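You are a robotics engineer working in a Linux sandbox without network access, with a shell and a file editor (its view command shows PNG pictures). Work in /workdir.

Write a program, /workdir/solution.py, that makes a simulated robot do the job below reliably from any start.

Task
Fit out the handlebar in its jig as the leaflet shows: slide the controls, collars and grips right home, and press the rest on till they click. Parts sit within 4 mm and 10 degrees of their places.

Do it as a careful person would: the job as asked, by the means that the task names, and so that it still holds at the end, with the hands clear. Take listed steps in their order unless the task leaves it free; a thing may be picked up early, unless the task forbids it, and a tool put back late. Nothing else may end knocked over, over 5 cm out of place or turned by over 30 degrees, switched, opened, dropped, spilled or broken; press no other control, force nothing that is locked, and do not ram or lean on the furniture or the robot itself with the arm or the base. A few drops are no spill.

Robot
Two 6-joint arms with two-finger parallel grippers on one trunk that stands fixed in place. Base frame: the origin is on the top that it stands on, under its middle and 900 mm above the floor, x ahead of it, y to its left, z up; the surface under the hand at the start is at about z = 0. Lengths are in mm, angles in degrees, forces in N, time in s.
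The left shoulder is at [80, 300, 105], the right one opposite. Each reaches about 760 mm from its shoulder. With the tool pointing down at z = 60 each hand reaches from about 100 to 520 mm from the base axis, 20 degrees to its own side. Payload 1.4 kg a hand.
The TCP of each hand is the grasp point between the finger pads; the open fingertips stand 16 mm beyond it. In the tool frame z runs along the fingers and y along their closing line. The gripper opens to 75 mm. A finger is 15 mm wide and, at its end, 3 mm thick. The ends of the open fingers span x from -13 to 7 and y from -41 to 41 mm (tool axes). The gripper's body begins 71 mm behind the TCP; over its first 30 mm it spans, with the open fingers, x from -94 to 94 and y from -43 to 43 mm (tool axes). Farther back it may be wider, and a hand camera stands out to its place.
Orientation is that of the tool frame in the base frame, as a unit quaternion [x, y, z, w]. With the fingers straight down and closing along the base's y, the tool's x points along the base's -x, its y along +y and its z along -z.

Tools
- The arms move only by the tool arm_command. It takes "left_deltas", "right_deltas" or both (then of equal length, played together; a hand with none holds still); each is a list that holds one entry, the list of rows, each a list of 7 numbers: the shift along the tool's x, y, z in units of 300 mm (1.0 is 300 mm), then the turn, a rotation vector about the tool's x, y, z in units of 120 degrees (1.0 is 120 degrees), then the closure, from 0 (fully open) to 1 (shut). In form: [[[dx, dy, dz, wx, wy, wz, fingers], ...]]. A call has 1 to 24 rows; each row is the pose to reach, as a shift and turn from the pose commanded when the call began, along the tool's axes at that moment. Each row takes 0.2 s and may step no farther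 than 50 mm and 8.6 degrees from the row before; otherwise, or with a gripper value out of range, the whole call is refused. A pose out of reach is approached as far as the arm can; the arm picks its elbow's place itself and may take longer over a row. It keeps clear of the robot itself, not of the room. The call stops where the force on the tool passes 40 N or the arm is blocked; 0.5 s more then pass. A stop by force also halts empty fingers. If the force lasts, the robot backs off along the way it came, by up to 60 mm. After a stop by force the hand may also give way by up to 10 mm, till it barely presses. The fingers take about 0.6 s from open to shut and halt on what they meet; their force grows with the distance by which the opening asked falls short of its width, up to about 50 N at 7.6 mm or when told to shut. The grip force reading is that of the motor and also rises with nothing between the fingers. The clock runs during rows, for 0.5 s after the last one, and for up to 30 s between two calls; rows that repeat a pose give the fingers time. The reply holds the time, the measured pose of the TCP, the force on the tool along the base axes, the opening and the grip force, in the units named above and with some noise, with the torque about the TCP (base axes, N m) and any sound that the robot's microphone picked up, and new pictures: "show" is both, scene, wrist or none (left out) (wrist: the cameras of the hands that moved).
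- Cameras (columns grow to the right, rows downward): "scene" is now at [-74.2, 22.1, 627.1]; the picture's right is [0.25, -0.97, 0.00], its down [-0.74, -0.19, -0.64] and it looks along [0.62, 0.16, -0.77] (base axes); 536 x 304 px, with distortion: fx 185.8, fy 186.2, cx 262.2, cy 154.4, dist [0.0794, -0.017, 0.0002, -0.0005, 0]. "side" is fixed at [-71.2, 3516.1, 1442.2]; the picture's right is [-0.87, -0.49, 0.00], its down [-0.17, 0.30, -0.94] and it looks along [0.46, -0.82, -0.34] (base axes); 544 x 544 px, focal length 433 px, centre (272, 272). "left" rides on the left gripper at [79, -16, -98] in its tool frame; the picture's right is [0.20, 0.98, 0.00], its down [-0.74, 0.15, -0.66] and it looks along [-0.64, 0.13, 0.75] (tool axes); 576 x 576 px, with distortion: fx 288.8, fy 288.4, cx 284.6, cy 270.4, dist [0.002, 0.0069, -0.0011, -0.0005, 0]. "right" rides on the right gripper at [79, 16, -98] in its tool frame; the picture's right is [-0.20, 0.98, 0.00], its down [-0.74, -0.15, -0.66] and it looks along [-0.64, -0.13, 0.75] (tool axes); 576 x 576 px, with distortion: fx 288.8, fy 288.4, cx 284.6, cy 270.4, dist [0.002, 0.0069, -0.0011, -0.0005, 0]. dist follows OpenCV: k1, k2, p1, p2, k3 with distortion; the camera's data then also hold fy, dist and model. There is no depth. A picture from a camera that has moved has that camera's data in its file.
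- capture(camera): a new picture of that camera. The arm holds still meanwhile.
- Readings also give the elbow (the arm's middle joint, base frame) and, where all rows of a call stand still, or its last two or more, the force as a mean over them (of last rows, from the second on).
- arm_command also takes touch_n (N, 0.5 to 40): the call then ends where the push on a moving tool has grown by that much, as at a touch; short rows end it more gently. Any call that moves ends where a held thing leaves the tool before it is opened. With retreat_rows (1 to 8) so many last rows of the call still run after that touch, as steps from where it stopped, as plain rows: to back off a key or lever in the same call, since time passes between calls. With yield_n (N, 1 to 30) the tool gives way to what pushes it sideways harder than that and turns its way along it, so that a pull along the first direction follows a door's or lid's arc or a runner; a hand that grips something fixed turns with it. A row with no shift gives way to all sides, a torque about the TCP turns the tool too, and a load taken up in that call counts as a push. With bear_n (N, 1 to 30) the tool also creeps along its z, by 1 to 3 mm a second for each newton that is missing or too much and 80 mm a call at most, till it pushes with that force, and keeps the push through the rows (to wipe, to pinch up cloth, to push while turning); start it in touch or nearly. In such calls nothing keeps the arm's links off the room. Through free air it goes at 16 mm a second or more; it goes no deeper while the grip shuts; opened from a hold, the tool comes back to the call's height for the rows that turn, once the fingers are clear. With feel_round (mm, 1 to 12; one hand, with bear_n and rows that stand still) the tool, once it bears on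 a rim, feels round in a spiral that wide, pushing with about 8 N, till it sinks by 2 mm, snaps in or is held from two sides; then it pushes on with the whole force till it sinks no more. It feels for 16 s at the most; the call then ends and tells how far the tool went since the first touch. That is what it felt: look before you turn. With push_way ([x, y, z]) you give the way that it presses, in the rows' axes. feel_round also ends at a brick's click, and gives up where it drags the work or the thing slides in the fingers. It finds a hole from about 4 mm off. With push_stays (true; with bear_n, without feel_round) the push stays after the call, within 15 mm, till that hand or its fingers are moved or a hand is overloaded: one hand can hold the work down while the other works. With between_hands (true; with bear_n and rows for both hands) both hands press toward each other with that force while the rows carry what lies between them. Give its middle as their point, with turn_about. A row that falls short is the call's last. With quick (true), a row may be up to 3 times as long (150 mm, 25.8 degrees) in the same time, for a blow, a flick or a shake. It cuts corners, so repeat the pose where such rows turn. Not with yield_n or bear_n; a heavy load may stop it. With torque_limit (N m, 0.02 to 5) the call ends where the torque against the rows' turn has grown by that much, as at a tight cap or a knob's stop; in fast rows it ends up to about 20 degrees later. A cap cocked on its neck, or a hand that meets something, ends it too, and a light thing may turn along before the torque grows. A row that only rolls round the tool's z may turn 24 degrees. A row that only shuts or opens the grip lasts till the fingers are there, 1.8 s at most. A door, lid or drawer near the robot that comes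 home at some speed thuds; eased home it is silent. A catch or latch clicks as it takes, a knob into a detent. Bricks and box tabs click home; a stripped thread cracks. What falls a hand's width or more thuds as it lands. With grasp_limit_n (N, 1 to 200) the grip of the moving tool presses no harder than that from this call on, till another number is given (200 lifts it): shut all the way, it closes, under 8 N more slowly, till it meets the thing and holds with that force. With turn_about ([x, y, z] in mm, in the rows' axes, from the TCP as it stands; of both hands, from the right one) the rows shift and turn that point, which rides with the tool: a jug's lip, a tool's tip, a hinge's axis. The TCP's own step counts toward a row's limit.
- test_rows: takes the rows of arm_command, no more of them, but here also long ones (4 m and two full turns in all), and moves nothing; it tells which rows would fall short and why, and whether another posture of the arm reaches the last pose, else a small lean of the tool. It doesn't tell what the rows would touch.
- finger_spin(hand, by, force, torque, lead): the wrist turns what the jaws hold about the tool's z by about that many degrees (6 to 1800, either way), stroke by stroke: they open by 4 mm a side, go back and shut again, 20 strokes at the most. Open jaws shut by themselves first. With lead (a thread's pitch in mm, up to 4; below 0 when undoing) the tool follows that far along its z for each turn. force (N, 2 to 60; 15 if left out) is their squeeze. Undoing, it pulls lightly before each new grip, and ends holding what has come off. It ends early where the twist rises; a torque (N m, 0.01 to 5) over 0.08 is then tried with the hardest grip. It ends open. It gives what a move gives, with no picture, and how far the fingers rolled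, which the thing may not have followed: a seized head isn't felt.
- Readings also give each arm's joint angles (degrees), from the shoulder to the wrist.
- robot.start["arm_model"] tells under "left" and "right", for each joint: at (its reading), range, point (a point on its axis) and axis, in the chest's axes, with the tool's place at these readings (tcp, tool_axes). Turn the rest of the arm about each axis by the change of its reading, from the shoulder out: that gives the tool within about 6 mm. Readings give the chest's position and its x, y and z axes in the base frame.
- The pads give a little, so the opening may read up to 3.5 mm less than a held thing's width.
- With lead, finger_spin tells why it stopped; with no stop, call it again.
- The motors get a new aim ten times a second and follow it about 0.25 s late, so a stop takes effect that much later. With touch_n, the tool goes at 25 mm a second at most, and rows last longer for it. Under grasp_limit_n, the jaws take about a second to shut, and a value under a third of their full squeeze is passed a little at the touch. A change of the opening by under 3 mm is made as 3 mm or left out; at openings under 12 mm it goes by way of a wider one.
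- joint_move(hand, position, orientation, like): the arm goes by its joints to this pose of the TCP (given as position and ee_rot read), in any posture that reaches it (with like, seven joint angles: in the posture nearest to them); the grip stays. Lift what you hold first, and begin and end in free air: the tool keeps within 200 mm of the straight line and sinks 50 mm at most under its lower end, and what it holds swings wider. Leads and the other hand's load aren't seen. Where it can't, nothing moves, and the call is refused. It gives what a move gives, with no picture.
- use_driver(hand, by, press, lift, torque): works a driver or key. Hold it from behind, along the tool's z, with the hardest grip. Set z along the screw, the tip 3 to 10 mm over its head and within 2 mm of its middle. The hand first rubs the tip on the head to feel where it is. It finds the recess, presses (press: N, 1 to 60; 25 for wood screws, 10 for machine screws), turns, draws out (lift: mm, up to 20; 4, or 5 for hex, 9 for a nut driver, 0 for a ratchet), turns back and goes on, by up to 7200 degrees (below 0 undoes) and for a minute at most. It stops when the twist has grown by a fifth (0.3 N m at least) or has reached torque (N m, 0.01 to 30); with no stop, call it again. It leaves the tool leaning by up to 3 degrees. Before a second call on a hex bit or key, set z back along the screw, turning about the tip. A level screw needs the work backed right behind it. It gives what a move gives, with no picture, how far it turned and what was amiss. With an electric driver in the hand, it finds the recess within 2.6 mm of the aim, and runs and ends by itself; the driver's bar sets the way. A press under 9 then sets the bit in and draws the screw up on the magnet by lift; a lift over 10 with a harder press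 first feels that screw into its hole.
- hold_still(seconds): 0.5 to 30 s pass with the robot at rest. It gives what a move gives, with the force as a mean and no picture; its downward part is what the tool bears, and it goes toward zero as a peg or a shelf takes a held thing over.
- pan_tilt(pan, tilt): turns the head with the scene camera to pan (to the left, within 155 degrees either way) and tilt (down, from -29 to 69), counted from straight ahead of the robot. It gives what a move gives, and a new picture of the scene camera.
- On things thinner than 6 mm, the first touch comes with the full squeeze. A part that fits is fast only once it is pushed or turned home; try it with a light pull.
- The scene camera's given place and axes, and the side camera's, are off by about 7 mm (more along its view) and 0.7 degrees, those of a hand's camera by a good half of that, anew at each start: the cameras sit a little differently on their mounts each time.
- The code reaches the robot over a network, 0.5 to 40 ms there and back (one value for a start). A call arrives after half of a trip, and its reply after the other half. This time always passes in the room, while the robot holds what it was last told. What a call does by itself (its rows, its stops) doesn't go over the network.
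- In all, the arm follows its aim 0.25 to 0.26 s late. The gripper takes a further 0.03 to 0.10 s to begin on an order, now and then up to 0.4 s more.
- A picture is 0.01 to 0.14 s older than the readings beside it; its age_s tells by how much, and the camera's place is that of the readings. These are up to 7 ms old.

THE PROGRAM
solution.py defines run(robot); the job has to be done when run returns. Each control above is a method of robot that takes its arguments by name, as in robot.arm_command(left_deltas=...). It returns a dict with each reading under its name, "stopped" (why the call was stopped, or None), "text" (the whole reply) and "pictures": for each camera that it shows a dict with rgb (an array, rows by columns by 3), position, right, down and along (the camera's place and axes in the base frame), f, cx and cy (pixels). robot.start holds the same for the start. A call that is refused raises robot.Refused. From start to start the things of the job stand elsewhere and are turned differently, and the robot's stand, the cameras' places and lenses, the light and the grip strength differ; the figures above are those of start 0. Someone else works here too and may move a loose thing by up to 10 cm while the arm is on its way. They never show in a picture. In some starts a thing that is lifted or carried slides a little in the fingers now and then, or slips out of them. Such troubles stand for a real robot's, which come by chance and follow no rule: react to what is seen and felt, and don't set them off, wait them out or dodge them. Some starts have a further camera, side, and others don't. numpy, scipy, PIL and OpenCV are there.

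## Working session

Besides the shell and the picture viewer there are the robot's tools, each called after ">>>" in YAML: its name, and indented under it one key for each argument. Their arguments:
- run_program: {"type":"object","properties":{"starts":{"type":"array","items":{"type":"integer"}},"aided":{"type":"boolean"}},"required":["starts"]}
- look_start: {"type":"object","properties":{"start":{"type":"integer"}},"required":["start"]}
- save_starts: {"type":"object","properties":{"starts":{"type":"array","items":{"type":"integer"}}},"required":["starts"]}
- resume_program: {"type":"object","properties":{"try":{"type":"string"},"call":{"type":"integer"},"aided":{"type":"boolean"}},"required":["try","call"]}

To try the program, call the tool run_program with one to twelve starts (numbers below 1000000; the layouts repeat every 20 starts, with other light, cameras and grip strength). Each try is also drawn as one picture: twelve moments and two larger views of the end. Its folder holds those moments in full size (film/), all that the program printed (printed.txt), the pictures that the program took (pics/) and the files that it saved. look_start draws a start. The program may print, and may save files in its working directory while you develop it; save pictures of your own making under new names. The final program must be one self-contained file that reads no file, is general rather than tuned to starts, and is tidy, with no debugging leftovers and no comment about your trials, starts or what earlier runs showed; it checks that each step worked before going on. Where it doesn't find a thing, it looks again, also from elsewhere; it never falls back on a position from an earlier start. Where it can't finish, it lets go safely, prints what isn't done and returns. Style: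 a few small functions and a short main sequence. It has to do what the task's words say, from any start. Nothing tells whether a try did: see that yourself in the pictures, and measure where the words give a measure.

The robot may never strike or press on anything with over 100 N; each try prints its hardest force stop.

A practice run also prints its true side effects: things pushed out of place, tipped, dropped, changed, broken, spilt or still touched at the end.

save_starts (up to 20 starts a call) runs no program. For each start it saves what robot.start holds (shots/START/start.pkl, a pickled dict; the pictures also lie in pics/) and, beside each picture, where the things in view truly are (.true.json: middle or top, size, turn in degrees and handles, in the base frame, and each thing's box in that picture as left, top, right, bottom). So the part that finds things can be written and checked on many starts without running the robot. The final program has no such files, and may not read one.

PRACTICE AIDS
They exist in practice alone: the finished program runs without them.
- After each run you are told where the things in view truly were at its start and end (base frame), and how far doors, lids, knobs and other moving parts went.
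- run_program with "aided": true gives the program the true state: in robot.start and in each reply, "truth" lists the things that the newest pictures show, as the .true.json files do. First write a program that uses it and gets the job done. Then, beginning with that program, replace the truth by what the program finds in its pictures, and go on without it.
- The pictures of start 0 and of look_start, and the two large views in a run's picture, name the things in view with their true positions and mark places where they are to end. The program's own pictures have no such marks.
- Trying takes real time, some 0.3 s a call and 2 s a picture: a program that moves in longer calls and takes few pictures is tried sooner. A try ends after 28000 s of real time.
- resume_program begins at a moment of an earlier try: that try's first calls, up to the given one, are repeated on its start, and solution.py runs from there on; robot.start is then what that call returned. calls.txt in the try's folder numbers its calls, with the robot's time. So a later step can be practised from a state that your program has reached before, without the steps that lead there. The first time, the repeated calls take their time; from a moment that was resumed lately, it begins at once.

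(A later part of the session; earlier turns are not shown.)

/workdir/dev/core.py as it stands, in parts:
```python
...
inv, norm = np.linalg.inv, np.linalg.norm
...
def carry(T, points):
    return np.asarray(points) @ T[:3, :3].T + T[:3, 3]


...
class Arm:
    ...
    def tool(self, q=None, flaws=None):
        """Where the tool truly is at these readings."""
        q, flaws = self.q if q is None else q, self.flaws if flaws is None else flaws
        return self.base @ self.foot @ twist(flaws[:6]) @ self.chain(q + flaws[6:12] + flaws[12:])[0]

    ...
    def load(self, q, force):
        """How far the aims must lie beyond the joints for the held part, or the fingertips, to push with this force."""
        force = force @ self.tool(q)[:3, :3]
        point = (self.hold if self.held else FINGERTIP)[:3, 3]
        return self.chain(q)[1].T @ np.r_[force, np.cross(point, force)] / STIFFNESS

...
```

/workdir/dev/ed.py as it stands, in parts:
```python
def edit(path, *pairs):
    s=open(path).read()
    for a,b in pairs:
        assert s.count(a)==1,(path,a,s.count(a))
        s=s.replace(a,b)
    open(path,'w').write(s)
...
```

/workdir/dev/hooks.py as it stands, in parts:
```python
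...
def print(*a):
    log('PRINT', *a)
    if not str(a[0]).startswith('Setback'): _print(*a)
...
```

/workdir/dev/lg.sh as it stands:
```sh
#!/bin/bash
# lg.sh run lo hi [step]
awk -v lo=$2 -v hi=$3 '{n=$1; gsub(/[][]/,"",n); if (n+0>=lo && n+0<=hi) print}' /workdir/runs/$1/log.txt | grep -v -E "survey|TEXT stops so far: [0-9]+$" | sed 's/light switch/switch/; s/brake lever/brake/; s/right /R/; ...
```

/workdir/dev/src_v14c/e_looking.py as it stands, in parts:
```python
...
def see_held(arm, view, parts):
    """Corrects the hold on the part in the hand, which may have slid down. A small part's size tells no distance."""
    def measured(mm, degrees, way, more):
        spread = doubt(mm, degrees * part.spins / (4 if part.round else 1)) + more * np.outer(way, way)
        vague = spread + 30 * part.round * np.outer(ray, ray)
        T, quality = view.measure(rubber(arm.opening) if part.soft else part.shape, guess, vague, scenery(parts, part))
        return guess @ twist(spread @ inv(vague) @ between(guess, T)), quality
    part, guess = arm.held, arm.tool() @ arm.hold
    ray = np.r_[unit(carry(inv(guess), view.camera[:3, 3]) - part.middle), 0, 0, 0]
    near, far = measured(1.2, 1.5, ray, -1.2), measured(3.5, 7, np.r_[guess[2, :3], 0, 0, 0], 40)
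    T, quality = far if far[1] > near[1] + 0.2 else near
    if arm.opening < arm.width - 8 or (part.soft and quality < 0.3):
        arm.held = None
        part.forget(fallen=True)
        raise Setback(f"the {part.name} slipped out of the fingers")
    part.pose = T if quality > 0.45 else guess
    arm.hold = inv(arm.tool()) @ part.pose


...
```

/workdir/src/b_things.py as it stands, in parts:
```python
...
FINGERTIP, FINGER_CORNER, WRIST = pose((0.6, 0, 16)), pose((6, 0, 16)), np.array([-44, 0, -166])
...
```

>>> run_program:
  starts: [161,162,1008,1010,1019,1022]
  aided: true

```text
start 161: the program ran to its end; ended at 380 s after 163 calls; force stops 0; side effects: none; picture: runs/044_start161/film.png
truly, at the start (base frame, mm): brass bell middle [374.0, 212.0, 42.0], turned -90.0 degrees; hand brake lever middle [309.0, 340.0, 33.0], turned -90.0 degrees; light switch middle [381.0, 102.0, 35.0], turned -90.0 degrees; thumb throttle middle [310.0, -200.0, 33.0], turned -90.0 degrees; grip collar middle [240.0, 308.0, 28.0], turned 162.0 degrees; ribbed grip middle [382.0, 358.0, 28.0], turned 180.0 degrees; grip collar middle [240.0, -204.0, 28.0], turned -5.0 degrees; ribbed grip middle [382.0, -254.0, 28.0], turned -180.0 degrees; bar end cap middle [240.0, 356.0, 28.0], turned 174.0 degrees; bar end cap middle [240.0, -252.0, 28.0], turned 174.0 degrees; speed display middle [378.0, 158.0, 19.0], turned -90.0 degrees; display cover middle [308.0, -276.0, 21.0], turned -90.0 degrees; power key middle [360.0, -174.0, 20.0], turned -90.0 degrees; front lamp middle [379.0, 267.0, 32.0], turned -90.0 degrees; turn signal middle [336.0, -142.0, 24.0], turned -90.0 degrees; turn signal middle [388.0, -142.0, 24.0], turned -90.0 degrees
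truly, at the end (base frame, mm): brass bell middle [374.0, 212.0, 42.0], turned -90.0 degrees; hand brake lever middle [309.0, 339.0, 35.0], turned -89.0 degrees; light switch middle [245.0, 5.0, 90.0], turned -90.0 degrees; thumb throttle middle [310.0, -200.0, 33.0], turned -90.0 degrees; grip collar middle [240.0, 308.0, 28.0], turned 180.0 degrees; ribbed grip middle [382.0, 358.0, 28.0], turned 180.0 degrees; grip collar middle [240.0, -204.0, 28.0], turned 0.0 degrees; ribbed grip middle [382.0, -254.0, 28.0], turned -180.0 degrees; bar end cap middle [240.0, 356.0, 28.0], turned 174.0 degrees; bar end cap middle [240.0, -252.0, 28.0], turned 25.0 degrees; speed display middle [378.0, 158.0, 19.0], turned -90.0 degrees; display cover middle [308.0, -276.0, 21.0], turned -90.0 degrees; power key middle [210.0, 70.0, 114.0], turned -90.0 degrees; front lamp middle [317.0, 70.0, 110.0], turned -91.0 degrees; turn signal middle [336.0, -142.0, 24.0], turned -90.0 degrees; turn signal middle [317.0, 28.0, 102.0], turned -90.0 degrees
OK light switch
OK key
OK lamp
OK right signal

start 162: the program ran to its end; ended at 425 s after 180 calls; force stops 0; side effects: none; picture: runs/044_start162/film.png
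truly, at the start (base frame, mm): brass bell middle [374.0, 212.0, 42.0], turned -90.0 degrees; hand brake lever middle [309.0, 340.0, 33.0], turned -90.0 degrees; light switch middle [381.0, 102.0, 35.0], turned -90.0 degrees; thumb throttle middle [310.0, -200.0, 33.0], turned -90.0 degrees; grip collar middle [240.0, 308.0, 28.0], turned 162.0 degrees; ribbed grip middle [382.0, 358.0, 28.0], turned 180.0 degrees; grip collar middle [240.0, -204.0, 28.0], turned -5.0 degrees; ribbed grip middle [382.0, -254.0, 28.0], turned -180.0 degrees; bar end cap middle [240.0, 356.0, 28.0], turned 174.0 degrees; bar end cap middle [240.0, -252.0, 28.0], turned 174.0 degrees; speed display middle [378.0, 158.0, 19.0], turned -90.0 degrees; display cover middle [308.0, -276.0, 21.0], turned -90.0 degrees; power key middle [360.0, -174.0, 20.0], turned -90.0 degrees; front lamp middle [379.0, 267.0, 32.0], turned -90.0 degrees; turn signal middle [336.0, -142.0, 24.0], turned -90.0 degrees; turn signal middle [388.0, -142.0, 24.0], turned -90.0 degrees
truly, at the end (base frame, mm): brass bell middle [374.0, 212.0, 42.0], turned -90.0 degrees; hand brake lever middle [309.0, 339.0, 35.0], turned -89.0 degrees; light switch middle [245.0, 5.0, 90.0], turned -90.0 degrees; thumb throttle middle [310.0, -200.0, 33.0], turned -90.0 degrees; grip collar middle [240.0, 308.0, 28.0], turned 180.0 degrees; ribbed grip middle [382.0, 358.0, 29.0], turned 180.0 degrees; grip collar middle [240.0, -204.0, 28.0], turned 0.0 degrees; ribbed grip middle [382.0, -254.0, 29.0], turned 0.0 degrees; bar end cap middle [240.0, 356.0, 28.0], turned 177.0 degrees; bar end cap middle [240.0, -252.0, 28.0], turned 1.0 degrees; speed display middle [378.0, 158.0, 19.0], turned -90.0 degrees; display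 cover middle [308.0, -276.0, 21.0], turned -90.0 degrees; power key middle [210.0, 70.0, 114.0], turned -90.0 degrees; front lamp middle [317.0, 70.0, 110.0], turned -90.0 degrees; turn signal middle [336.0, -142.0, 24.0], turned -90.0 degrees; turn signal middle [317.0, 28.0, 102.0], turned -89.0 degrees
OK light switch
OK key
OK lamp
OK right signal

start 1008: the program ran to its end; ended at 401 s after 166 calls; force stops 0; side effects: none; picture: runs/044_start1008/film.png
truly, at the start (base frame, mm): brass bell middle [374.0, 212.0, 42.0], turned -90.0 degrees; hand brake lever middle [309.0, 340.0, 33.0], turned -90.0 degrees; light switch middle [381.0, 102.0, 35.0], turned -90.0 degrees; thumb throttle middle [310.0, -200.0, 33.0], turned -90.0 degrees; grip collar middle [240.0, 308.0, 28.0], turned 162.0 degrees; ribbed grip middle [382.0, 358.0, 28.0], turned 180.0 degrees; grip collar middle [240.0, -204.0, 28.0], turned -5.0 degrees; ribbed grip middle [382.0, -254.0, 28.0], turned -180.0 degrees; bar end cap middle [240.0, 356.0, 28.0], turned 174.0 degrees; bar end cap middle [240.0, -252.0, 28.0], turned 174.0 degrees; speed display middle [378.0, 158.0, 19.0], turned -90.0 degrees; display cover middle [308.0, -276.0, 21.0], turned -90.0 degrees; power key middle [360.0, -174.0, 20.0], turned -90.0 degrees; front lamp middle [379.0, 267.0, 32.0], turned -90.0 degrees; turn signal middle [336.0, -142.0, 24.0], turned -90.0 degrees; turn signal middle [388.0, -142.0, 24.0], turned -90.0 degrees
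truly, at the end (base frame, mm): brass bell middle [374.0, 212.0, 42.0], turned -90.0 degrees; hand brake lever middle [309.0, 339.0, 34.0], turned -89.0 degrees; light switch middle [245.0, 5.0, 90.0], turned -90.0 degrees; thumb throttle middle [310.0, -200.0, 33.0], turned -90.0 degrees; grip collar middle [240.0, 308.0, 28.0], turned 174.0 degrees; ribbed grip middle [382.0, 358.0, 28.0], turned 180.0 degrees; grip collar middle [240.0, -204.0, 28.0], turned -4.0 degrees; ribbed grip middle [382.0, -254.0, 28.0], turned -180.0 degrees; bar end cap middle [240.0, 356.0, 28.0], turned 174.0 degrees; bar end cap middle [240.0, -252.0, 28.0], turned 174.0 degrees; speed display middle [378.0, 158.0, 19.0], turned -90.0 degrees; display cover middle [308.0, -276.0, 21.0], turned -90.0 degrees; power key middle [210.0, 70.0, 114.0], turned -90.0 degrees; front lamp middle [317.0, 70.0, 110.0], turned -90.0 degrees; turn signal middle [336.0, -142.0, 24.0], turned -90.0 degrees; turn signal middle [317.0, 28.0, 102.0], turned -90.0 degrees
OK light switch
OK key
OK lamp
OK right signal

start 1010: the program ran to its end; ended at 1116 s after 398 calls; force stops 0; side effects: none; picture: runs/044_start1010/film.png
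truly, at the start (base frame, mm): brass bell middle [374.0, 212.0, 42.0], turned -90.0 degrees; hand brake lever middle [309.0, 340.0, 33.0], turned -90.0 degrees; light switch middle [381.0, 102.0, 35.0], turned -90.0 degrees; thumb throttle middle [310.0, -200.0, 33.0], turned -90.0 degrees; grip collar middle [240.0, 308.0, 28.0], turned 162.0 degrees; ribbed grip middle [382.0, 358.0, 28.0], turned 180.0 degrees; grip collar middle [240.0, -204.0, 28.0], turned -5.0 degrees; ribbed grip middle [382.0, -254.0, 28.0], turned -180.0 degrees; bar end cap middle [240.0, 356.0, 28.0], turned 174.0 degrees; bar end cap middle [240.0, -252.0, 28.0], turned 174.0 degrees; speed display middle [378.0, 158.0, 19.0], turned -90.0 degrees; display cover middle [308.0, -276.0, 21.0], turned -90.0 degrees; power key middle [360.0, -174.0, 20.0], turned -90.0 degrees; front lamp middle [379.0, 267.0, 32.0], turned -90.0 degrees; turn signal middle [336.0, -142.0, 24.0], turned -90.0 degrees; turn signal middle [388.0, -142.0, 24.0], turned -90.0 degrees
truly, at the end (base frame, mm): brass bell middle [374.0, 212.0, 42.0], turned -90.0 degrees; hand brake lever middle [309.0, 339.0, 35.0], turned -89.0 degrees; light switch middle [245.0, 5.0, 90.0], turned -90.0 degrees; thumb throttle middle [310.0, -200.0, 33.0], turned -90.0 degrees; grip collar middle [240.0, 308.0, 28.0], turned 174.0 degrees; ribbed grip middle [382.0, 358.0, 28.0], turned 180.0 degrees; grip collar middle [240.0, -204.0, 28.0], turned -4.0 degrees; ribbed grip middle [382.0, -254.0, 28.0], turned -180.0 degrees; bar end cap middle [240.0, 356.0, 28.0], turned 176.0 degrees; bar end cap middle [240.0, -252.0, 28.0], turned 174.0 degrees; speed display middle [378.0, 158.0, 19.0], turned -90.0 degrees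; display cover middle [308.0, -276.0, 21.0], turned -90.0 degrees; power key middle [422.0, -131.0, 7.0], turned 176.0 degrees; front lamp middle [317.0, 70.0, 110.0], turned -91.0 degrees; turn signal middle [336.0, -142.0, 24.0], turned -90.0 degrees; turn signal middle [317.0, 28.0, 102.0], turned -86.0 degrees
OK light switch
FAILED key the key could not be found
OK lamp
OK right signal

start 1019: the program ran to its end; ended at 409 s after 173 calls; force stops 0; side effects: none; picture: runs/044_start1019/film.png
truly, at the start (base frame, mm): brass bell middle [374.0, 212.0, 42.0], turned -90.0 degrees; hand brake lever middle [309.0, 340.0, 33.0], turned -90.0 degrees; light switch middle [381.0, 102.0, 35.0], turned -90.0 degrees; thumb throttle middle [310.0, -200.0, 33.0], turned -90.0 degrees; grip collar middle [240.0, 308.0, 28.0], turned 162.0 degrees; ribbed grip middle [382.0, 358.0, 28.0], turned 180.0 degrees; grip collar middle [240.0, -204.0, 28.0], turned -5.0 degrees; ribbed grip middle [382.0, -254.0, 28.0], turned -180.0 degrees; bar end cap middle [240.0, 356.0, 28.0], turned 174.0 degrees; bar end cap middle [240.0, -252.0, 28.0], turned 174.0 degrees; speed display middle [378.0, 158.0, 19.0], turned -90.0 degrees; display cover middle [308.0, -276.0, 21.0], turned -90.0 degrees; power key middle [360.0, -174.0, 20.0], turned -90.0 degrees; front lamp middle [379.0, 267.0, 32.0], turned -90.0 degrees; turn signal middle [336.0, -142.0, 24.0], turned -90.0 degrees; turn signal middle [388.0, -142.0, 24.0], turned -90.0 degrees
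truly, at the end (base frame, mm): brass bell middle [374.0, 212.0, 42.0], turned -90.0 degrees; hand brake lever middle [309.0, 339.0, 35.0], turned -89.0 degrees; light switch middle [246.0, 5.0, 90.0], turned -90.0 degrees; thumb throttle middle [310.0, -200.0, 33.0], turned -90.0 degrees; grip collar middle [240.0, 308.0, 28.0], turned 180.0 degrees; ribbed grip middle [382.0, 358.0, 28.0], turned 180.0 degrees; grip collar middle [240.0, -204.0, 28.0], turned -4.0 degrees; ribbed grip middle [382.0, -254.0, 28.0], turned -180.0 degrees; bar end cap middle [240.0, 356.0, 28.0], turned 178.0 degrees; bar end cap middle [240.0, -252.0, 28.0], turned 174.0 degrees; speed display middle [378.0, 158.0, 19.0], turned -90.0 degrees; display cover middle [308.0, -276.0, 21.0], turned -90.0 degrees; power key middle [210.0, 70.0, 114.0], turned -90.0 degrees; front lamp middle [317.0, 70.0, 110.0], turned -90.0 degrees; turn signal middle [336.0, -142.0, 24.0], turned -90.0 degrees; turn signal middle [317.0, 28.0, 102.0], turned -88.0 degrees
OK light switch
OK key
OK lamp
OK right signal

start 1022: the program ran to its end; ended at 444 s after 182 calls; force stops 0; side effects: none; picture: runs/044_start1022/film.png
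truly, at the start (base frame, mm): brass bell middle [374.0, 212.0, 42.0], turned -90.0 degrees; hand brake lever middle [309.0, 340.0, 33.0], turned -90.0 degrees; light switch middle [381.0, 102.0, 35.0], turned -90.0 degrees; thumb throttle middle [310.0, -200.0, 33.0], turned -90.0 degrees; grip collar middle [240.0, 308.0, 28.0], turned 162.0 degrees; ribbed grip middle [382.0, 358.0, 28.0], turned 180.0 degrees; ribbed grip middle [382.0, -254.0, 28.0], turned -180.0 degrees; bar end cap middle [240.0, 356.0, 28.0], turned 174.0 degrees; speed display middle [378.0, 158.0, 19.0], turned -90.0 degrees; display cover middle [308.0, -276.0, 21.0], turned -90.0 degrees; power key middle [360.0, -174.0, 20.0], turned -90.0 degrees; front lamp middle [379.0, 267.0, 32.0], turned -90.0 degrees; turn signal middle [336.0, -142.0, 24.0], turned -90.0 degrees; turn signal middle [388.0, -142.0, 24.0], turned -90.0 degrees; crimp press sliding table middle [540.0, -360.0, 38.0], slid to 120.0 (shut 0.0, open 120.0); wheel hub bearing middle [320.0, -470.0, 41.0], slid to 0.0 (shut 0.0, open 7.0)
truly, at the end (base frame, mm): hand brake lever middle [309.0, 339.0, 35.0], turned -89.0 degrees; light switch middle [245.0, 4.0, 90.0], turned -90.0 degrees; thumb throttle middle [310.0, -200.0, 33.0], turned -90.0 degrees; ribbed grip middle [382.0, 358.0, 29.0], turned 180.0 degrees; grip collar middle [240.0, -204.0, 28.0], turned 0.0 degrees; ribbed grip middle [382.0, -254.0, 28.0], turned -180.0 degrees; bar end cap middle [240.0, -252.0, 28.0], turned 61.0 degrees; speed display middle [378.0, 158.0, 19.0], turned -90.0 degrees; display cover middle [308.0, -276.0, 21.0], turned -90.0 degrees; power key middle [210.0, 70.0, 114.0], turned -90.0 degrees; front lamp middle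 [317.0, 70.0, 110.0], turned -90.0 degrees; turn signal middle [336.0, -142.0, 24.0], turned -90.0 degrees; turn signal middle [317.0, 28.0, 102.0], turned -87.0 degrees; wheel hub bearing middle [320.0, -470.0, 41.0], slid to 0.0 (shut 0.0, open 7.0); wheel hub middle [320.0, -470.0, 19.0], turned 0.0 degrees; wheel hub bearing middle [260.0, -560.0, 41.0], slid to 0.0 (shut 0.0, open 7.0)
truly, parts that move: crimp press sliding table slides from 0 (shut) to 120 (open) mm: 120 at the start, 120 to 120 on the way, 120 at the end; wheel hub bearing slides from 0 (shut) to 7 (open) mm: 0 at the start, 0 to 0 on the way, 0 at the end; pack charger mode dial turns from 0 (shut) to 120 (open) degrees: 0 at the start, 0 to 0 on the way, 0 at the end; programmer pin clamp turns from 0 (shut) to 100 (open) degrees: 100 at the start, 100 to 100 on the way, 100 at the end; service bench left top drawer slides from 0 (shut) to 368 (open) mm: 0 at the start, 0 to 0 on the way, 0 at the end; programmer start button slides from 0 (shut) to 3 (open) mm: -0 at the start, -0 to -0 on the way, -0 at the end; pack charger start button slides from 0 (shut) to 3 (open) mm: -0 at the start, -0 to -0 on the way, -0 at the end
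OK light switch
OK key
OK lamp
OK right signal
```

```bash
cd /workdir; W=175 dev/lg.sh 044_start1010 50 135 | grep -v "TEXT joint F" | head -60; for s in 161 162 1008 1010 1019 1022; do echo == $s; W=150 dev/lg.sh 044_start$s 0 500 | awk '/PLAN (switch|lamp)/{p=1} /held|SETBACK/{if(p&&/SETBACK/)print; p=0} p' | grep -v TEXT | sed 's/rel .*tcp/tcp/; s/ op .* d / d /'; done
```

```text
[51] held switch q j72 67 69 rel [-0.7 -2.1 1. 0.3 -0.2 0.1] tcp [-4.2 -3.4 7.3] f [-0.1 -7.7 -0.1] op 40.0 d [-0.1 2.1 -0.4] -91 t 2
[51] >> let_go
[56] seen switch q j63 j64 63 rel [-0.1 -0.3 -0.1 -0.5 1. -1.6] tcp [-8. -12.9 45.1] f [-0.6 -0.5 -2.2] op 50.2 d [-0.6 0.3 -0.5] -90 t 0
[56] >> pick
[56] PLAN key Rt 144.8 lean 10 [45, 60] 13.6 merit 1.21 
[58] seen key q 72 rel [146.9 -246.6 -92.6 0.1 -0.1 -0. ] tcp [-1.1 1.5 58.5] f [0.4 -0.6 1.3] op 30.1 d [3.1 2.7 -0.4] -90 t 0
[60] seen key q 77 rel [147.9 -246.6 -92.5 0.1 -0.1 -0. ] tcp [-5.1 -1.3 56.4] f [2.2 1.3 0.4] op 30.1 d [2.1 2.6 -0.5] -90 t 0
[63] seen key q 79 rel [146.9 -247.3 -92.5 0.2 -0.1 -0. ] tcp [0.3 -1.1 27.5] f [-0.3 0.6 0.4] op 30.1 d [3.1 3.3 -0.5] -90 t 0
[65] seen key q 75 rel [146.2 -247.9 -92.7 0.1 -0.1 -0. ] tcp [-0.9 -2.1 25.5] f [0.1 0.4 0.3] op 30.1 d [3.8 3.9 -0.3] -90 t 0
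[68] held key q 75 75 rel [145.3 -248.5 -61. 0.1 0.3 -0.2] tcp [-0.9 -2.1 25.3] f [-0.4 1.6 -2. ] op 13.0 d [2.7 3.5 -2. ] -90 t 0
[70] held key q j67 66 68 rel [0.1 -0.5 29.3 0.4 -0.4 0.1] tcp [-0.9 -2.2 25.3] f [2.3 2.7 3. ] op 13.0 d [0.9 1.6 -2.2] -90 t 0
[70] >> insert
[72] held key q j58 j57 64 93 rel [-0.3 -0.2 -4.9 8.5 -4.9 0.2] tcp [3.7 4.7 41.9] f [3. 4.3 1.6] op 13.0 d [3.9 6.2 16.1] -89 t 9
[74] held key q j66 15 62 rel [-2.7 -3.1 -2. 8.3 -4.5 0.2] tcp [8.7 13.1 55.4] f [-0.7 -0.1 0. ] op 13.0 d [8.2 12. 32.2] -89 t 9
[76] held key q j68 11 88 rel [-0.4 -0.8 -4.3 8.4 -4.6 0.2] tcp [12. 21.2 73.6] f [0.5 0. -0.2] op 13.0 d [10. 17.8 50.5] -90 t 9
[78] held key q j74 20 63 rel [-3.4 -3.5 3.6 8.9 -5.4 -0.1] tcp [19.7 30.6 82.6] f [1.2 2.6 3.3] op 13.0 d [16. 24.6 61.7] -90 t 9
[86] held key q j76 6 78 rel [2.4 0.4 -9.3 4.1 -5. -0. ] tcp [35.7 28.1 81.1] f [1.1 3.9 2. ] op 13.0 d [32.2 28.1 58.5] -90 t 5
[86] TRY key | 0 0 1 0.0 10.5 1.8 -2.3 | [0. 0.] d [32.2 28.1 58.5] -90 t 5 z 2.7
[86] >> insert
[88] held key q j78 13 63 rel [-1.9 -3.3 6.1 9.5 -5.1 0.3] tcp [40. 39.1 87.5] f [-0.6 1.4 -0.7] op 13.0 d [35.5 31.4 69.2] -89 t 9
[90] held key q j76 29 34 rel [5.2 9.5 12.3 11.9 -6.2 0.1] tcp [40. 39.1 87.5] f [1.6 3.4 2.2] op 13.0 d [34.6 28.8 71.1] -89 t 12
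[92] held key q j77 25 18 rel [6.2 10.8 12.1 12. -6.4 0.1] tcp [40. 39.1 87.5] f [-0.4 -1.2 -1.7] op 13.0 d [33.5 28.6 71.3] -89 t 12
[94] held key q j77 13 85 rel [1.1 0.7 -3.5 11.3 -5.9 0.2] tcp [44.8 48.7 96. ] f [0.6 0.9 -0.9] op 13.0 d [38.6 37.6 81.9] -89 t 10
[100] held key q j72 0 0 rel [24.1 11.6 -27.3 10.3 -6.9 -0. ] tcp [44.8 48.7 96. ] f [1.1 4.1 1.1] op 13.0 d [36.7 38.5 80.6] -90 t 10
[100] TRY key | 0 0 2 0.0 34.4 13.8 12.7 | [0. 0.] d [36.7 38.5 80.6] -90 t 10 z -15.3
[100] >> insert
[102] held key q j77 0 20 rel [24.6 49. 22.4 21.6 -10.6 -0.6] tcp [44.8 48.7 96. ] f [1.3 2.3 0.5] op 13.0 d [31.6 21.4 89.5] -89 t 22
[104] held key q j75 6 50 rel [25.9 41.8 10.9 20.8 -9.4 -0.1] tcp [39. 57. 99.2] f [-1.2 -3. -2.5] op 13.0 d [26.1 29.6 93. ] -89 t 20
[106] held key q j75 0 0 rel [22.1 52.4 14.1 22.3 -10.2 -0.1] tcp [39. 57. 99.2] f [-0.7 -1.6 -0.8] op 13.0 d [25.1 27.1 94.8] -88 t 22
[108] held key q j77 0 0 rel [20.4 51.9 5.2 21.2 -9.9 -0.1] tcp [39. 57. 99.2] f [0.2 1.5 1.4] op 13.0 d [25.7 29.5 93.7] -89 t 21
[116] held key q j70 0 0 rel [25.7 18.1 -17.6 13.3 -8.1 0.2] tcp [39. 57. 99.2] f [-0.3 -1.5 -0.1] op 13.0 d [29.2 42.4 87.1] -89 t 13
[116] TRY key | 0 0 3 0.0 28.3 7.8 22.0 | [0. 0.] d [29.2 42.4 87.1] -89 t 13 z -5.6
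[116] >> insert
[118] held key q j72 0 0 rel [10.8 19.1 5.8 16.5 -8.1 -0.1] tcp [39. 57. 99.2] f [2.6 4.8 2.2] op 13.0 d [29.1 36.7 89.8] -89 t 16
[120] held key q j73 0 0 rel [20.2 48.7 6.1 21. -9.6 -0.1] tcp [39. 57. 99.2] f [1.8 1.5 2.2] op 13.0 d [25.9 29.7 93.8] -89 t 20
[123] held key q j76 0 0 rel [18.3 46.3 -8.8 19. -8.8 -0.2] tcp [39. 57. 99.2] f [-0.4 0.2 -0.5] op 13.0 d [27.7 32.9 91.6] -89 t 18
[125] held key q j75 0 0 rel [19.1 46.2 2.5 20.4 -9.5 -0.2] tcp [39. 57. 99.2] f [-1.1 -2.5 -2.9] op 13.0 d [26. 30.1 93.4] -89 t 20
[133] held key q j70 0 0 rel [26.4 17.3 -23.2 12.5 -7.8 0.2] tcp [39. 57. 99.2] f [0.5 1.7 0.8] op 13.0 d [29.5 42.1 85.7] -89 t 12
[133] TRY key | 0 0 4 0.0 33.4 8.3 20.4 | [0. 0.] d [29.5 42.1 85.7] -89 t 12 z -11.2
[135] >> lay_down
== 161
[25] PLAN switch Rt 47.2 lean 23 [90, 90] 39.8 merit 0.01 
[28] seen switch q j61 j61 73 tcp [-7.9 -4.4 42.3] f [-3.6 -3.8 -0.9] d [-0.1 1.4 0.2] -90 t 0
[31] seen switch q j61 j62 66 tcp [-5.8 -3.5 12.5] f [5.4 4.7 1.5] d [0.3 1.4 0.3] -90 t 0
[33] seen switch q j68 64 tcp [-5.1 -3.6 12.1] f [4.8 4.4 0.3] d [-0.8 2.8 0.2] -90 t 0
[35] seen switch q 65 tcp [-2.6 -7.5 8.6] f [2.4 2.8 0.5] d [0.4 1.6 0.3] -90 t 0
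[85] PLAN lamp Lt 208.9 lean 20 [-89, -90] 32 merit 0.72 
[87] seen lamp q 84 tcp [2.8 5.7 42. ] f [-3.7 0.3 -1.9] d [1.9 2.5 0.1] -90 t 0
[90] seen lamp q 81 tcp [1.2 3.9 10.5] f [-0.3 -0.4 1. ] d [1.9 1.8 0.7] -90 t 0
== 162
[24] PLAN switch Rt 46.1 lean 20 [90, 90] 39.8 merit 0.01 
[27] seen switch q j68 76 tcp [-3.7 -2.8 37. ] f [1.2 1.3 1.6] d [0.1 0.8 0.2] -90 t 0
[30] seen switch q j63 j60 63 tcp [-5.6 -4. 7.4] f [4.9 6.1 1.7] d [-1.1 4.4 0.2] -90 t 0
[32] seen switch q 60 tcp [-4.1 -4.7 5.5] f [3.9 6.1 0.6] d [-1.6 4.4 -0.8] -90 t 0
[34] seen switch q 62 tcp [-4. -7.1 4.9] f [-1.5 -1.7 -0.8] d [0.1 3.8 0.1] -90 t 0
[96] PLAN lamp Lt 237.3 lean 20 [-89, -90] 32 merit 0.72 
[98] seen lamp q 80 tcp [-9.9 5.7 39.5] f [-3.8 0.6 -1. ] d [-0.4 1.1 0.8] -90 t 0
[100] seen lamp q 76 tcp [-2.8 4.8 40.7] f [1.4 0. 0.1] d [-0.9 0.5 0.5] -90 t 0
[103] seen lamp q 80 tcp [-0.9 3. 11.2] f [0.2 0.5 1.1] d [-1. 0.4 1.4] -90 t 0
[105] seen lamp q 80 tcp [-0.8 3.2 9.5] f [-2.2 0.3 0.6] d [-1.9 -0.9 1.4] -90 t 0
[107] seen lamp q 52 tcp [-0.8 0.1 9.8] f [0.4 0. 0.4] d [-1.5 -4.6 1.7] -90 t 0
== 1008
[24] PLAN switch Rt 46.9 lean 23 [89, 90] 39.8 merit 0.01 
[27] seen switch q j67 78 tcp [-3. -5.8 37.4] f [0.1 0.8 1.9] d [0.2 0.7 0.5] -90 t 0
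[30] seen switch q j60 j66 69 tcp [-4.7 -3.3 10. ] f [3.5 3.8 0.5] d [0.1 1.8 -0.2] -90 t 0
[32] seen switch q j69 70 tcp [-5. -3.5 9.6] f [-3.8 -3. -0.5] d [-0.3 2.4 -0.1] -90 t 0
[34] seen switch q j66 69 tcp [-3.5 -5.8 9.9] f [-1.4 -1.4 -0.9] d [-0.1 2.1 -0.3] -90 t 0
[83] PLAN lamp Lt 209.9 lean 15 [-89, -90] 32 merit 0.88 
[85] seen lamp q j75 71 tcp [-0.7 -0.6 43.1] f [-2.4 -0.5 -1.3] d [1.1 -0. 0.9] -90 t 0
[87] seen lamp q j80 75 tcp [0.8 0.4 42. ] f [0.5 -0.2 -0.2] d [1.1 -0.4 0.7] -90 t 0
[90] seen lamp q 80 tcp [0.6 2.8 10.5] f [-0.1 -0.2 1.3] d [-0.7 -0.9 1.4] -90 t 0
== 1010
[24] PLAN switch Rt 47.1 lean 23 [89, 90] 39.8 merit 0.01 
[27] seen switch q j58 j59 64 tcp [-4.4 -2.6 40.4] f [-1.4 -1.8 0.8] d [-0.2 1.1 -0.1] -90 t 0
[30] seen switch q 51 tcp [-4.5 -7.7 7.6] f [4.5 5.6 0.4] d [-1.2 -0.4 -0.9] -90 t 0
[32] seen switch q 53 tcp [-3.1 -4.8 8.6] f [-0.3 -1.5 -2. ] d [1.9 -0.5 -1.4] -90 t 0
[308] PLAN lamp Lt 906.9 lean 20 [-91, -90] 32 merit 0.72 
[310] seen lamp q 72 tcp [-1.3 8. 43.1] f [-3. 0.5 -0.6] d [1.5 0.7 0.9] -90 t 0
[313] seen lamp q 79 tcp [0.8 5.6 11.6] f [0.3 0.5 1.3] d [2.1 1. 1.4] -90 t 0
== 1019
[24] PLAN switch Rt 47.2 lean 20 [89, 90] 39.8 merit 0.02 
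[27] seen switch q j70 71 tcp [-1.9 -6.2 36.2] f [0.6 0.2 1.9] d [0.2 0.8 0.3] -90 t 0
[29] seen switch q j69 73 tcp [-2.4 -5.4 34. ] f [-0.9 0.1 -0.8] d [-0.1 1.1 0.1] -90 t 0
[32] seen switch q j65 77 tcp [-4.9 -7. 42.8] f [0.6 0.1 0.3] d [-0.1 1. 0.1] -90 t 0
[35] seen switch q j47 j66 64 tcp [-3.1 -4.9 7.1] f [5.8 5.7 1.2] d [1. -2. 0.6] -90 t 0
[37] seen switch q j69 68 tcp [-2.6 -5.6 7.1] f [3.7 5.4 0.5] d [1.3 -1.9 0.6] -90 t 0
[39] seen switch q j67 68 tcp [-2.8 -7.6 9.5] f [2.3 2.4 0.8] d [1.7 -2.7 0.6] -90 t 0
[94] PLAN lamp Lt 230.8 lean 20 [-90, -90] 32 merit 0.72 
[96] seen lamp q 68 tcp [5.3 5.4 42.2] f [-3.4 0.4 -1. ] d [1.6 -1.3 1. ] -90 t 0
[98] seen lamp q 75 tcp [3.5 5. 43. ] f [-1.2 -0.4 0.3] d [1.6 0.6 0.8] -90 t 0
[100] seen lamp q 76 tcp [3.4 4.9 43. ] f [2.6 -1. -0.6] d [2.1 0.2 0.8] -90 t 0
[103] seen lamp q 86 tcp [-0.7 4.9 11.4] f [0.6 0. 1.9] d [1.5 0.9 1.1] -90 t 0
== 1022
[24] PLAN switch Rt 47.2 lean 20 [90, 90] 39.8 merit 0.01 
[27] seen switch q j71 74 tcp [-2.8 -4.6 39. ] f [-3.2 -2.8 -1. ] d [0.3 0.5 0.6] -90 t 0
[29] seen switch q 64 tcp [-4.2 -6.2 5.6] f [4.4 4.5 1.6] d [-3.1 2.2 -0.6] -90 t 0
[31] seen switch q 68 tcp [-3.6 -5.7 4.5] f [4.4 5.8 1.1] d [-2.3 2.2 -0.9] -90 t 0
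[33] seen switch q 65 tcp [-2.4 -5.2 9.1] f [-1.8 -1.9 -0.9] d [-1.5 2.3 -0. ] -90 t 0
[91] PLAN lamp Lt 228.2 lean 20 [-89, -90] 32 merit 0.71 
[93] seen lamp q 87 tcp [-5. 3. 41.4] f [-2.2 0.8 -0.9] d [1.6 0.7 0.5] -90 t 0
[95] seen lamp q 80 tcp [-2.8 1.2 40.8] f [-0.8 -0.1 -0.4] d [1.8 -1.2 0.4] -90 t 0
[97] seen lamp q 81 tcp [-2.3 1.2 41.1] f [0.4 -0.2 -0.2] d [1.5 -2.3 0.3] -90 t 0
[100] seen lamp q 79 tcp [0.4 4.6 11.9] f [0.9 0.6 1.6] d [1.4 -2. 1.2] -90 t 0
```

```bash
cd /workdir && export OMP_NUM_THREADS=1 OPENBLAS_NUM_THREADS=1 && cat dev/rp.py | head -40; cat > dev/t124.py <<'E'
import pickle, glob, sys
exec(open('/workdir/dev/core.py').read())
np.set_printoptions(precision=1, suppress=True, linewidth=200)
tops = {}
for run in sorted(glob.glob('/workdir/runs/03[3-7]_start*') + glob.glob('/workdir/runs/04[34]*')):
    try: F = pickle.load(open(run + '/rec.pkl', 'rb'))['fits']
    except Exception: continue
    for a, b in zip(F, F[1:]):
        if a['call'] == b['call'] and a['group'][0][0] == b['group'][0][0] != 'JIG' and np.allclose(a['guess'], b['guess']) and len(a['others']) > 2:
            name = a['group'][0][0]; tool = dict(a['others'][:3])['PALM']; sk = globals()[name].skin
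            top = lambda T: carry(inv(tool) @ T, sk)[:, 2].min()
            if not run.endswith('044_start1010'): tops.setdefault(name, []).append(top(a['guess']))
            if b['out'][2] > a['out'][2] + 0.2 and b['out'][2] > 0.45:
                print(run[14:], a['call'], name, 'q %.2f %.2f' % (a['out'][2], b['out'][2]), 'top %.1f -> %.1f' % (top(a['guess']), top(b['out'][0])), 'shift', (inv(tool) @ b['out'][0])[:3, 3] - (inv(tool) @ a['guess'])[:3, 3])
for k, v in tops.items(): print(k, len(v), np.percentile(v, [1, 50, 99, 100]))
E
python dev/t124.py | sed 's/  */ /g; s/\[ /[/g' | cut -c1-120; python dev/rp.py /tmp/k.png 1 2 044_start1010:70 :72
```

```text
# helpers for recorded runs: Run(name).shot(call) / .picture(call) / .fits ; CLI: rp.py out scale cols [-f] run:call[:x0,y0,x1,y1] ...
import pickle,sys,os,glob
exec(open('/workdir/dev/core.py').read()); np.set_printoptions(precision=1,suppress=True,linewidth=220)
def v6(T):
    v = between(np.eye(4), T); return np.r_[v[:3], np.degrees(v[3:])]
def shapes(g): return [((FINGERS[n] if n in FINGERS else globals()[n]),T) for n,T in g if n is not None]
class Run:
    def __init__(s,name):
        s.dir=f'/workdir/runs/{name}'; d=pickle.load(open(s.dir+'/rec.pkl','rb')); s.rec,s.fits=d['rec'],d['fits']
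        files=sorted((f for f in glob.glob(s.dir+'/pics/*.png') if not os.path.basename(f).startswith('000')),key=lambda f:(int(os.path.basename(f).split('_')[0]),f))
        calls=[(i+1,c) for i,(n,k,r) in enumerate(s.rec) for c in sorted(r.get('pictures') or {})]
        s.files=dict(zip(calls,files)); s.side={i:c for i,c in calls}
        if len(calls)!=len(files): print('pics',len(files),'calls',len(calls))
    def shot(s,call,side=None):
        side=side or s.side[call]; return dict(s.rec[call-1][2]['pictures'][side],rgb=cv2.imread(s.files[call,side])[...,::-1].copy())
    def picture(s,call,side=None): return Picture(s.shot(call,side))
def overlay(P,items,sc,box=None):
    x0,y0,x1,y1=box or (0,0,*P.size); im=cv2.resize(P.rgb[y0:y1,x0:x1,::-1],None,fx=sc,fy=sc,interpolation=cv2.INTER_CUBIC)
    for group,T,others,col in items:
        pts,_=P.visible(group,T,others)
        for u,v in (P.project(carry(T,pts))-(x0,y0)+0.5)*sc: cv2.circle(im,(int(u),int(v)),0 if sc<1.5 else 1,col,-1)
    return im[::-1,::-1].copy()
def sheet(out,ims,cols):
    H=max(i.shape[0] for i in ims); W=max(i.shape[1] for i in ims); ims=[cv2.copyMakeBorder(i,0,H-i.shape[0],0,W-i.shape[1],0) for i in ims]
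    while len(ims)%cols: ims.append(np.zeros_like(ims[0]))
    cv2.imwrite(out,np.vstack([np.hstack(ims[r:r+cols]) for r in range(0,len(ims),cols)]))
if __name__=='__main__':
    a=sys.argv[1:]; fit='-f' in a; a=[x for x in a if x!='-f']; runs={}; ims=[]; box=None
    for spec in a[3:]:
        p=spec.split(':')
        if p[0]: name=p[0]
        R=runs.get(name) or runs.setdefault(name,Run(name)); call=int(p[1])
        if len(p)>2: box=tuple(map(int,p[2].split(',')))
        items=[(shapes(f['group']),f['out'][0],shapes(f['others']),(0,255,255) if f['group'][0][0]=='JIG' else (255,0,255)) for f in R.fits if f['call']==call and fit]
        im=overlay(R.picture(call),items,float(a[1]),box); cv2.putText(im,f'{name[-2:]}:{call}',(3,14),0,0.5,(0,255,255),1); ims.append(im)
    sheet(a[0],ims,int(a[2]))
037_start1008 495 LAMP q 0.34 0.93 top -4.8 -> 13.8 shift [5.6 -0.8 18.7]
043_start161 418 CAP q 0.11 0.74 top -2.5 -> 29.0 shift [7.3 -0.8 31.5]
044_start1010 72 KEY q 0.65 0.93 top 10.6 -> 22.5 shift [12.8 1. 11.8]
044_start1010 74 KEY q 0.15 0.62 top 25.7 -> 31.2 shift [14.9 1.2 5.5]
044_start1010 76 KEY q 0.12 0.88 top 37.4 -> 54.6 shift [11.2 -1.1 17.1]
044_start1010 78 KEY q 0.21 0.63 top 54.0 -> 55.1 shift [13.7 2.5 1.1]
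044_start1010 86 KEY q 0.06 0.78 top 61.7 -> 49.6 shift [7.4 14.8 -12.1]
044_start1010 88 KEY q 0.14 0.64 top 59.5 -> 59.0 shift [12.4 -1.6 -0.5]
044_start1010 94 KEY q 0.14 0.86 top 64.6 -> 70.5 shift [11.2 -0.6 5.9]
044_start1010 104 KEY q 0.07 0.50 top 72.2 -> 74.0 shift [4.4 -8.4 1.8]
044_start162 110 LAMP q 0.64 0.84 top -6.8 -> -5.6 shift [-4.6 -0.5 1.4]
SWITCH 151 [-13.5 -10. -5.5 -5.5]
BELL 95 [-2.2 -0.9 1.6 1.6]
THROTTLE 101 [-14.8 -12.6 -10.5 -10.3]
BRAKE 87 [-60.4 -54. -15.8 -15.3]
COLLAR 126 [-4. -2.2 -0.8 -0.3]
GRIP 120 [-25.1 -23. -21. -20.9]
CAP 95 [-4.4 -2.8 -1. -0.9]
DISPLAY 49 [2.7 4.2 5.6 5.7]
COVER 54 [-5.3 -3.9 0.6 0.7]
KEY 95 [8. 10.4 11.6 11.6]
LAMP 74 [-6.4 -4.5 13.7 13.8]
SIGNAL 130 [1. 2.7 4.3 4.4]
```

View /tmp/k.png

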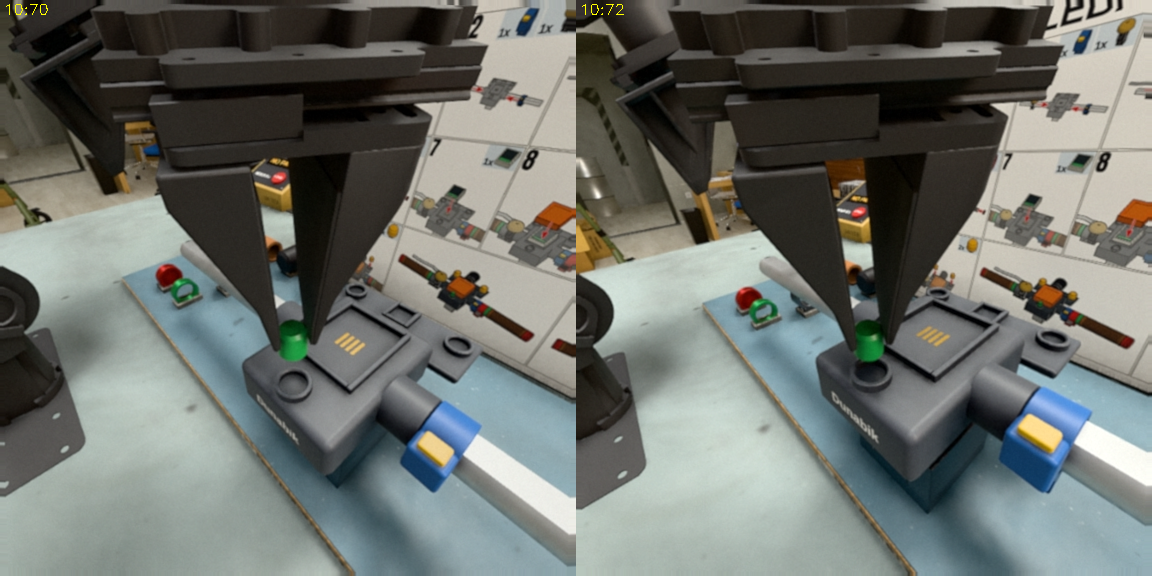

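```bash
cd /workdir && W=170 dev/lg.sh 037_start1008 488 505 | grep -v "TEXT joint F"; W=170 dev/lg.sh 043_start161 414 420 | grep -v "TEXT joint F";  python dev/rp.py /tmp/k2.png 2 2 -f 044_start1010:72:150,150,400,380 037_start1008:495
```

```text
[488] seen lamp q j55 j58 74 rel [58.1 200.2 -77.3 -0.1 0.1 1.3] tcp [-1.2 1.6 12. ] f [-0.2 -0.2 0.6] op 44.1 d [3.9 -3.3 0.4] -90 t 0
[490] seen lamp q j55 j60 83 rel [58.6 200.6 -76.7 -0.1 -0.1 1.9] tcp [-0.8 1.2 12.5] f [-3.2 -0.6 -0.4] op 44.1 d [3.3 -3.7 -0.2] -90 t 0
[492] seen lamp q j61 j62 69 rel [58.9 201. -76.3 -0.1 -0.1 1.6] tcp [-1.7 1.7 10.6] f [1.5 -0.8 -0.3] op 44.1 d [3. -4.1 -0.6] -90 t 0
[495] held lamp q j47 j48 33 92 rel [57.5 201.5 -64.3 -2.1 0.6 2.3] tcp [0.2 -0. 30.5] f [-0.2 0.7 -1.9] op 31.8 d [1.4 -3.6 -1.5] -89 t 2
[497] held lamp q j74 90 90 rel [0.8 0.1 32.2 -1.1 -0.2 0.6] tcp [0.1 0.2 30.4] f [1. 0.1 -0.2] op 31.8 d [0.2 0.9 0.9] -90 t 1
[497] >> insert
[499] held lamp q j79 88 89 rel [-0.9 -3.3 17. 6. -6.4 0.1] tcp [-0. 0.1 30.5] f [-0.2 0.1 0.8] op 31.8 d [0.8 0.4 0. ] -90 t 10
[501] held lamp q j76 86 87 rel [-0.3 -1. 14.3 6.9 -6.6 -0.1] tcp [-0. 0.1 30.5] f [-0.3 0.1 -1.5] op 31.8 d [1.2 1. 0.6] -90 t 10
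[414] SETBACK in pick dropped on purpose
[414] PRINT Setback: dropped on purpose.
[414] >> recover
[416] held Rend cap q j69 78 78 rel [0.2 -2.8 -0.8 -0.1 -0.1 -0. ] tcp [0. 9.5 11.2] f [0.4 -0.7 1.4] op 31.0 d [-0.2 1.8 -1.2] -49 t 89
[416] >> recover
[418] SETBACK in see_held the Lend cap slipped out of the fingers
```

```bash
cd /workdir && export OMP_NUM_THREADS=1 OPENBLAS_NUM_THREADS=1 && cat > /tmp/e.py <<'E'
exec(open('/workdir/dev/ed.py').read())
edit('/workdir/src/e_looking.py', ("""    T, quality = far if far[1] > near[1] + 0.2 else near
""", """    between_fingers = carry(inv(arm.tool()) @ far[0], part.shape.skin)[:, 2].min() < FINGERTIP[2, 3] + 2
    T, quality = far if between_fingers and far[1] > near[1] + 0.2 else near
"""))
E
python /tmp/e.py; for r in runs/03[5-7]_* runs/04[34]_*; do [ -f $r/log.txt ] && echo $(grep -m1 "found light" $r/log.txt | sed 's/.*switch//') $(grep -m1 "PLAN light" $r/log.txt | sed 's/.*lean//'); done | sed 's/  */ /g; s/\[ /[/g' | column -c 200; ./mk.sh full; python dev/t104.py "
a=arms['right']; p=stage('light switch'); tree=obstacles(parts,p); P0=p.pose
for dx,dyaw in ((0,0),(1,0),(-1,0),(2,0),(0,2),(0,-2),(0,4),(0,-4)):
    p.pose=shifted(P0,np.array([dx,0,0]))@turn('z',dyaw)
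    print(dx,dyaw,[clearances(a,[p.pose@h,shifted(p.pose@h,UP*32)],gape(w,16),tree).min().round(1) for h,w in p.holds])
"
```

```text
0 0 [np.float64(1.7), np.float64(2.5), np.float64(0.3)]
1 0 [np.float64(2.5), np.float64(3.2), np.float64(1.0)]
-1 0 [np.float64(1.0), np.float64(1.6), np.float64(0.6)]
2 0 [np.float64(2.0), np.float64(2.3), np.float64(1.4)]
0 2 [np.float64(2.4), np.float64(3.1), np.float64(1.5)]
0 -2 [np.float64(1.1), np.float64(2.0), np.float64(0.5)]
0 4 [np.float64(1.7), np.float64(2.2), np.float64(0.7)]
0 -4 [np.float64(0.6), np.float64(1.6), np.float64(0.3)]bash: column: command not found
```

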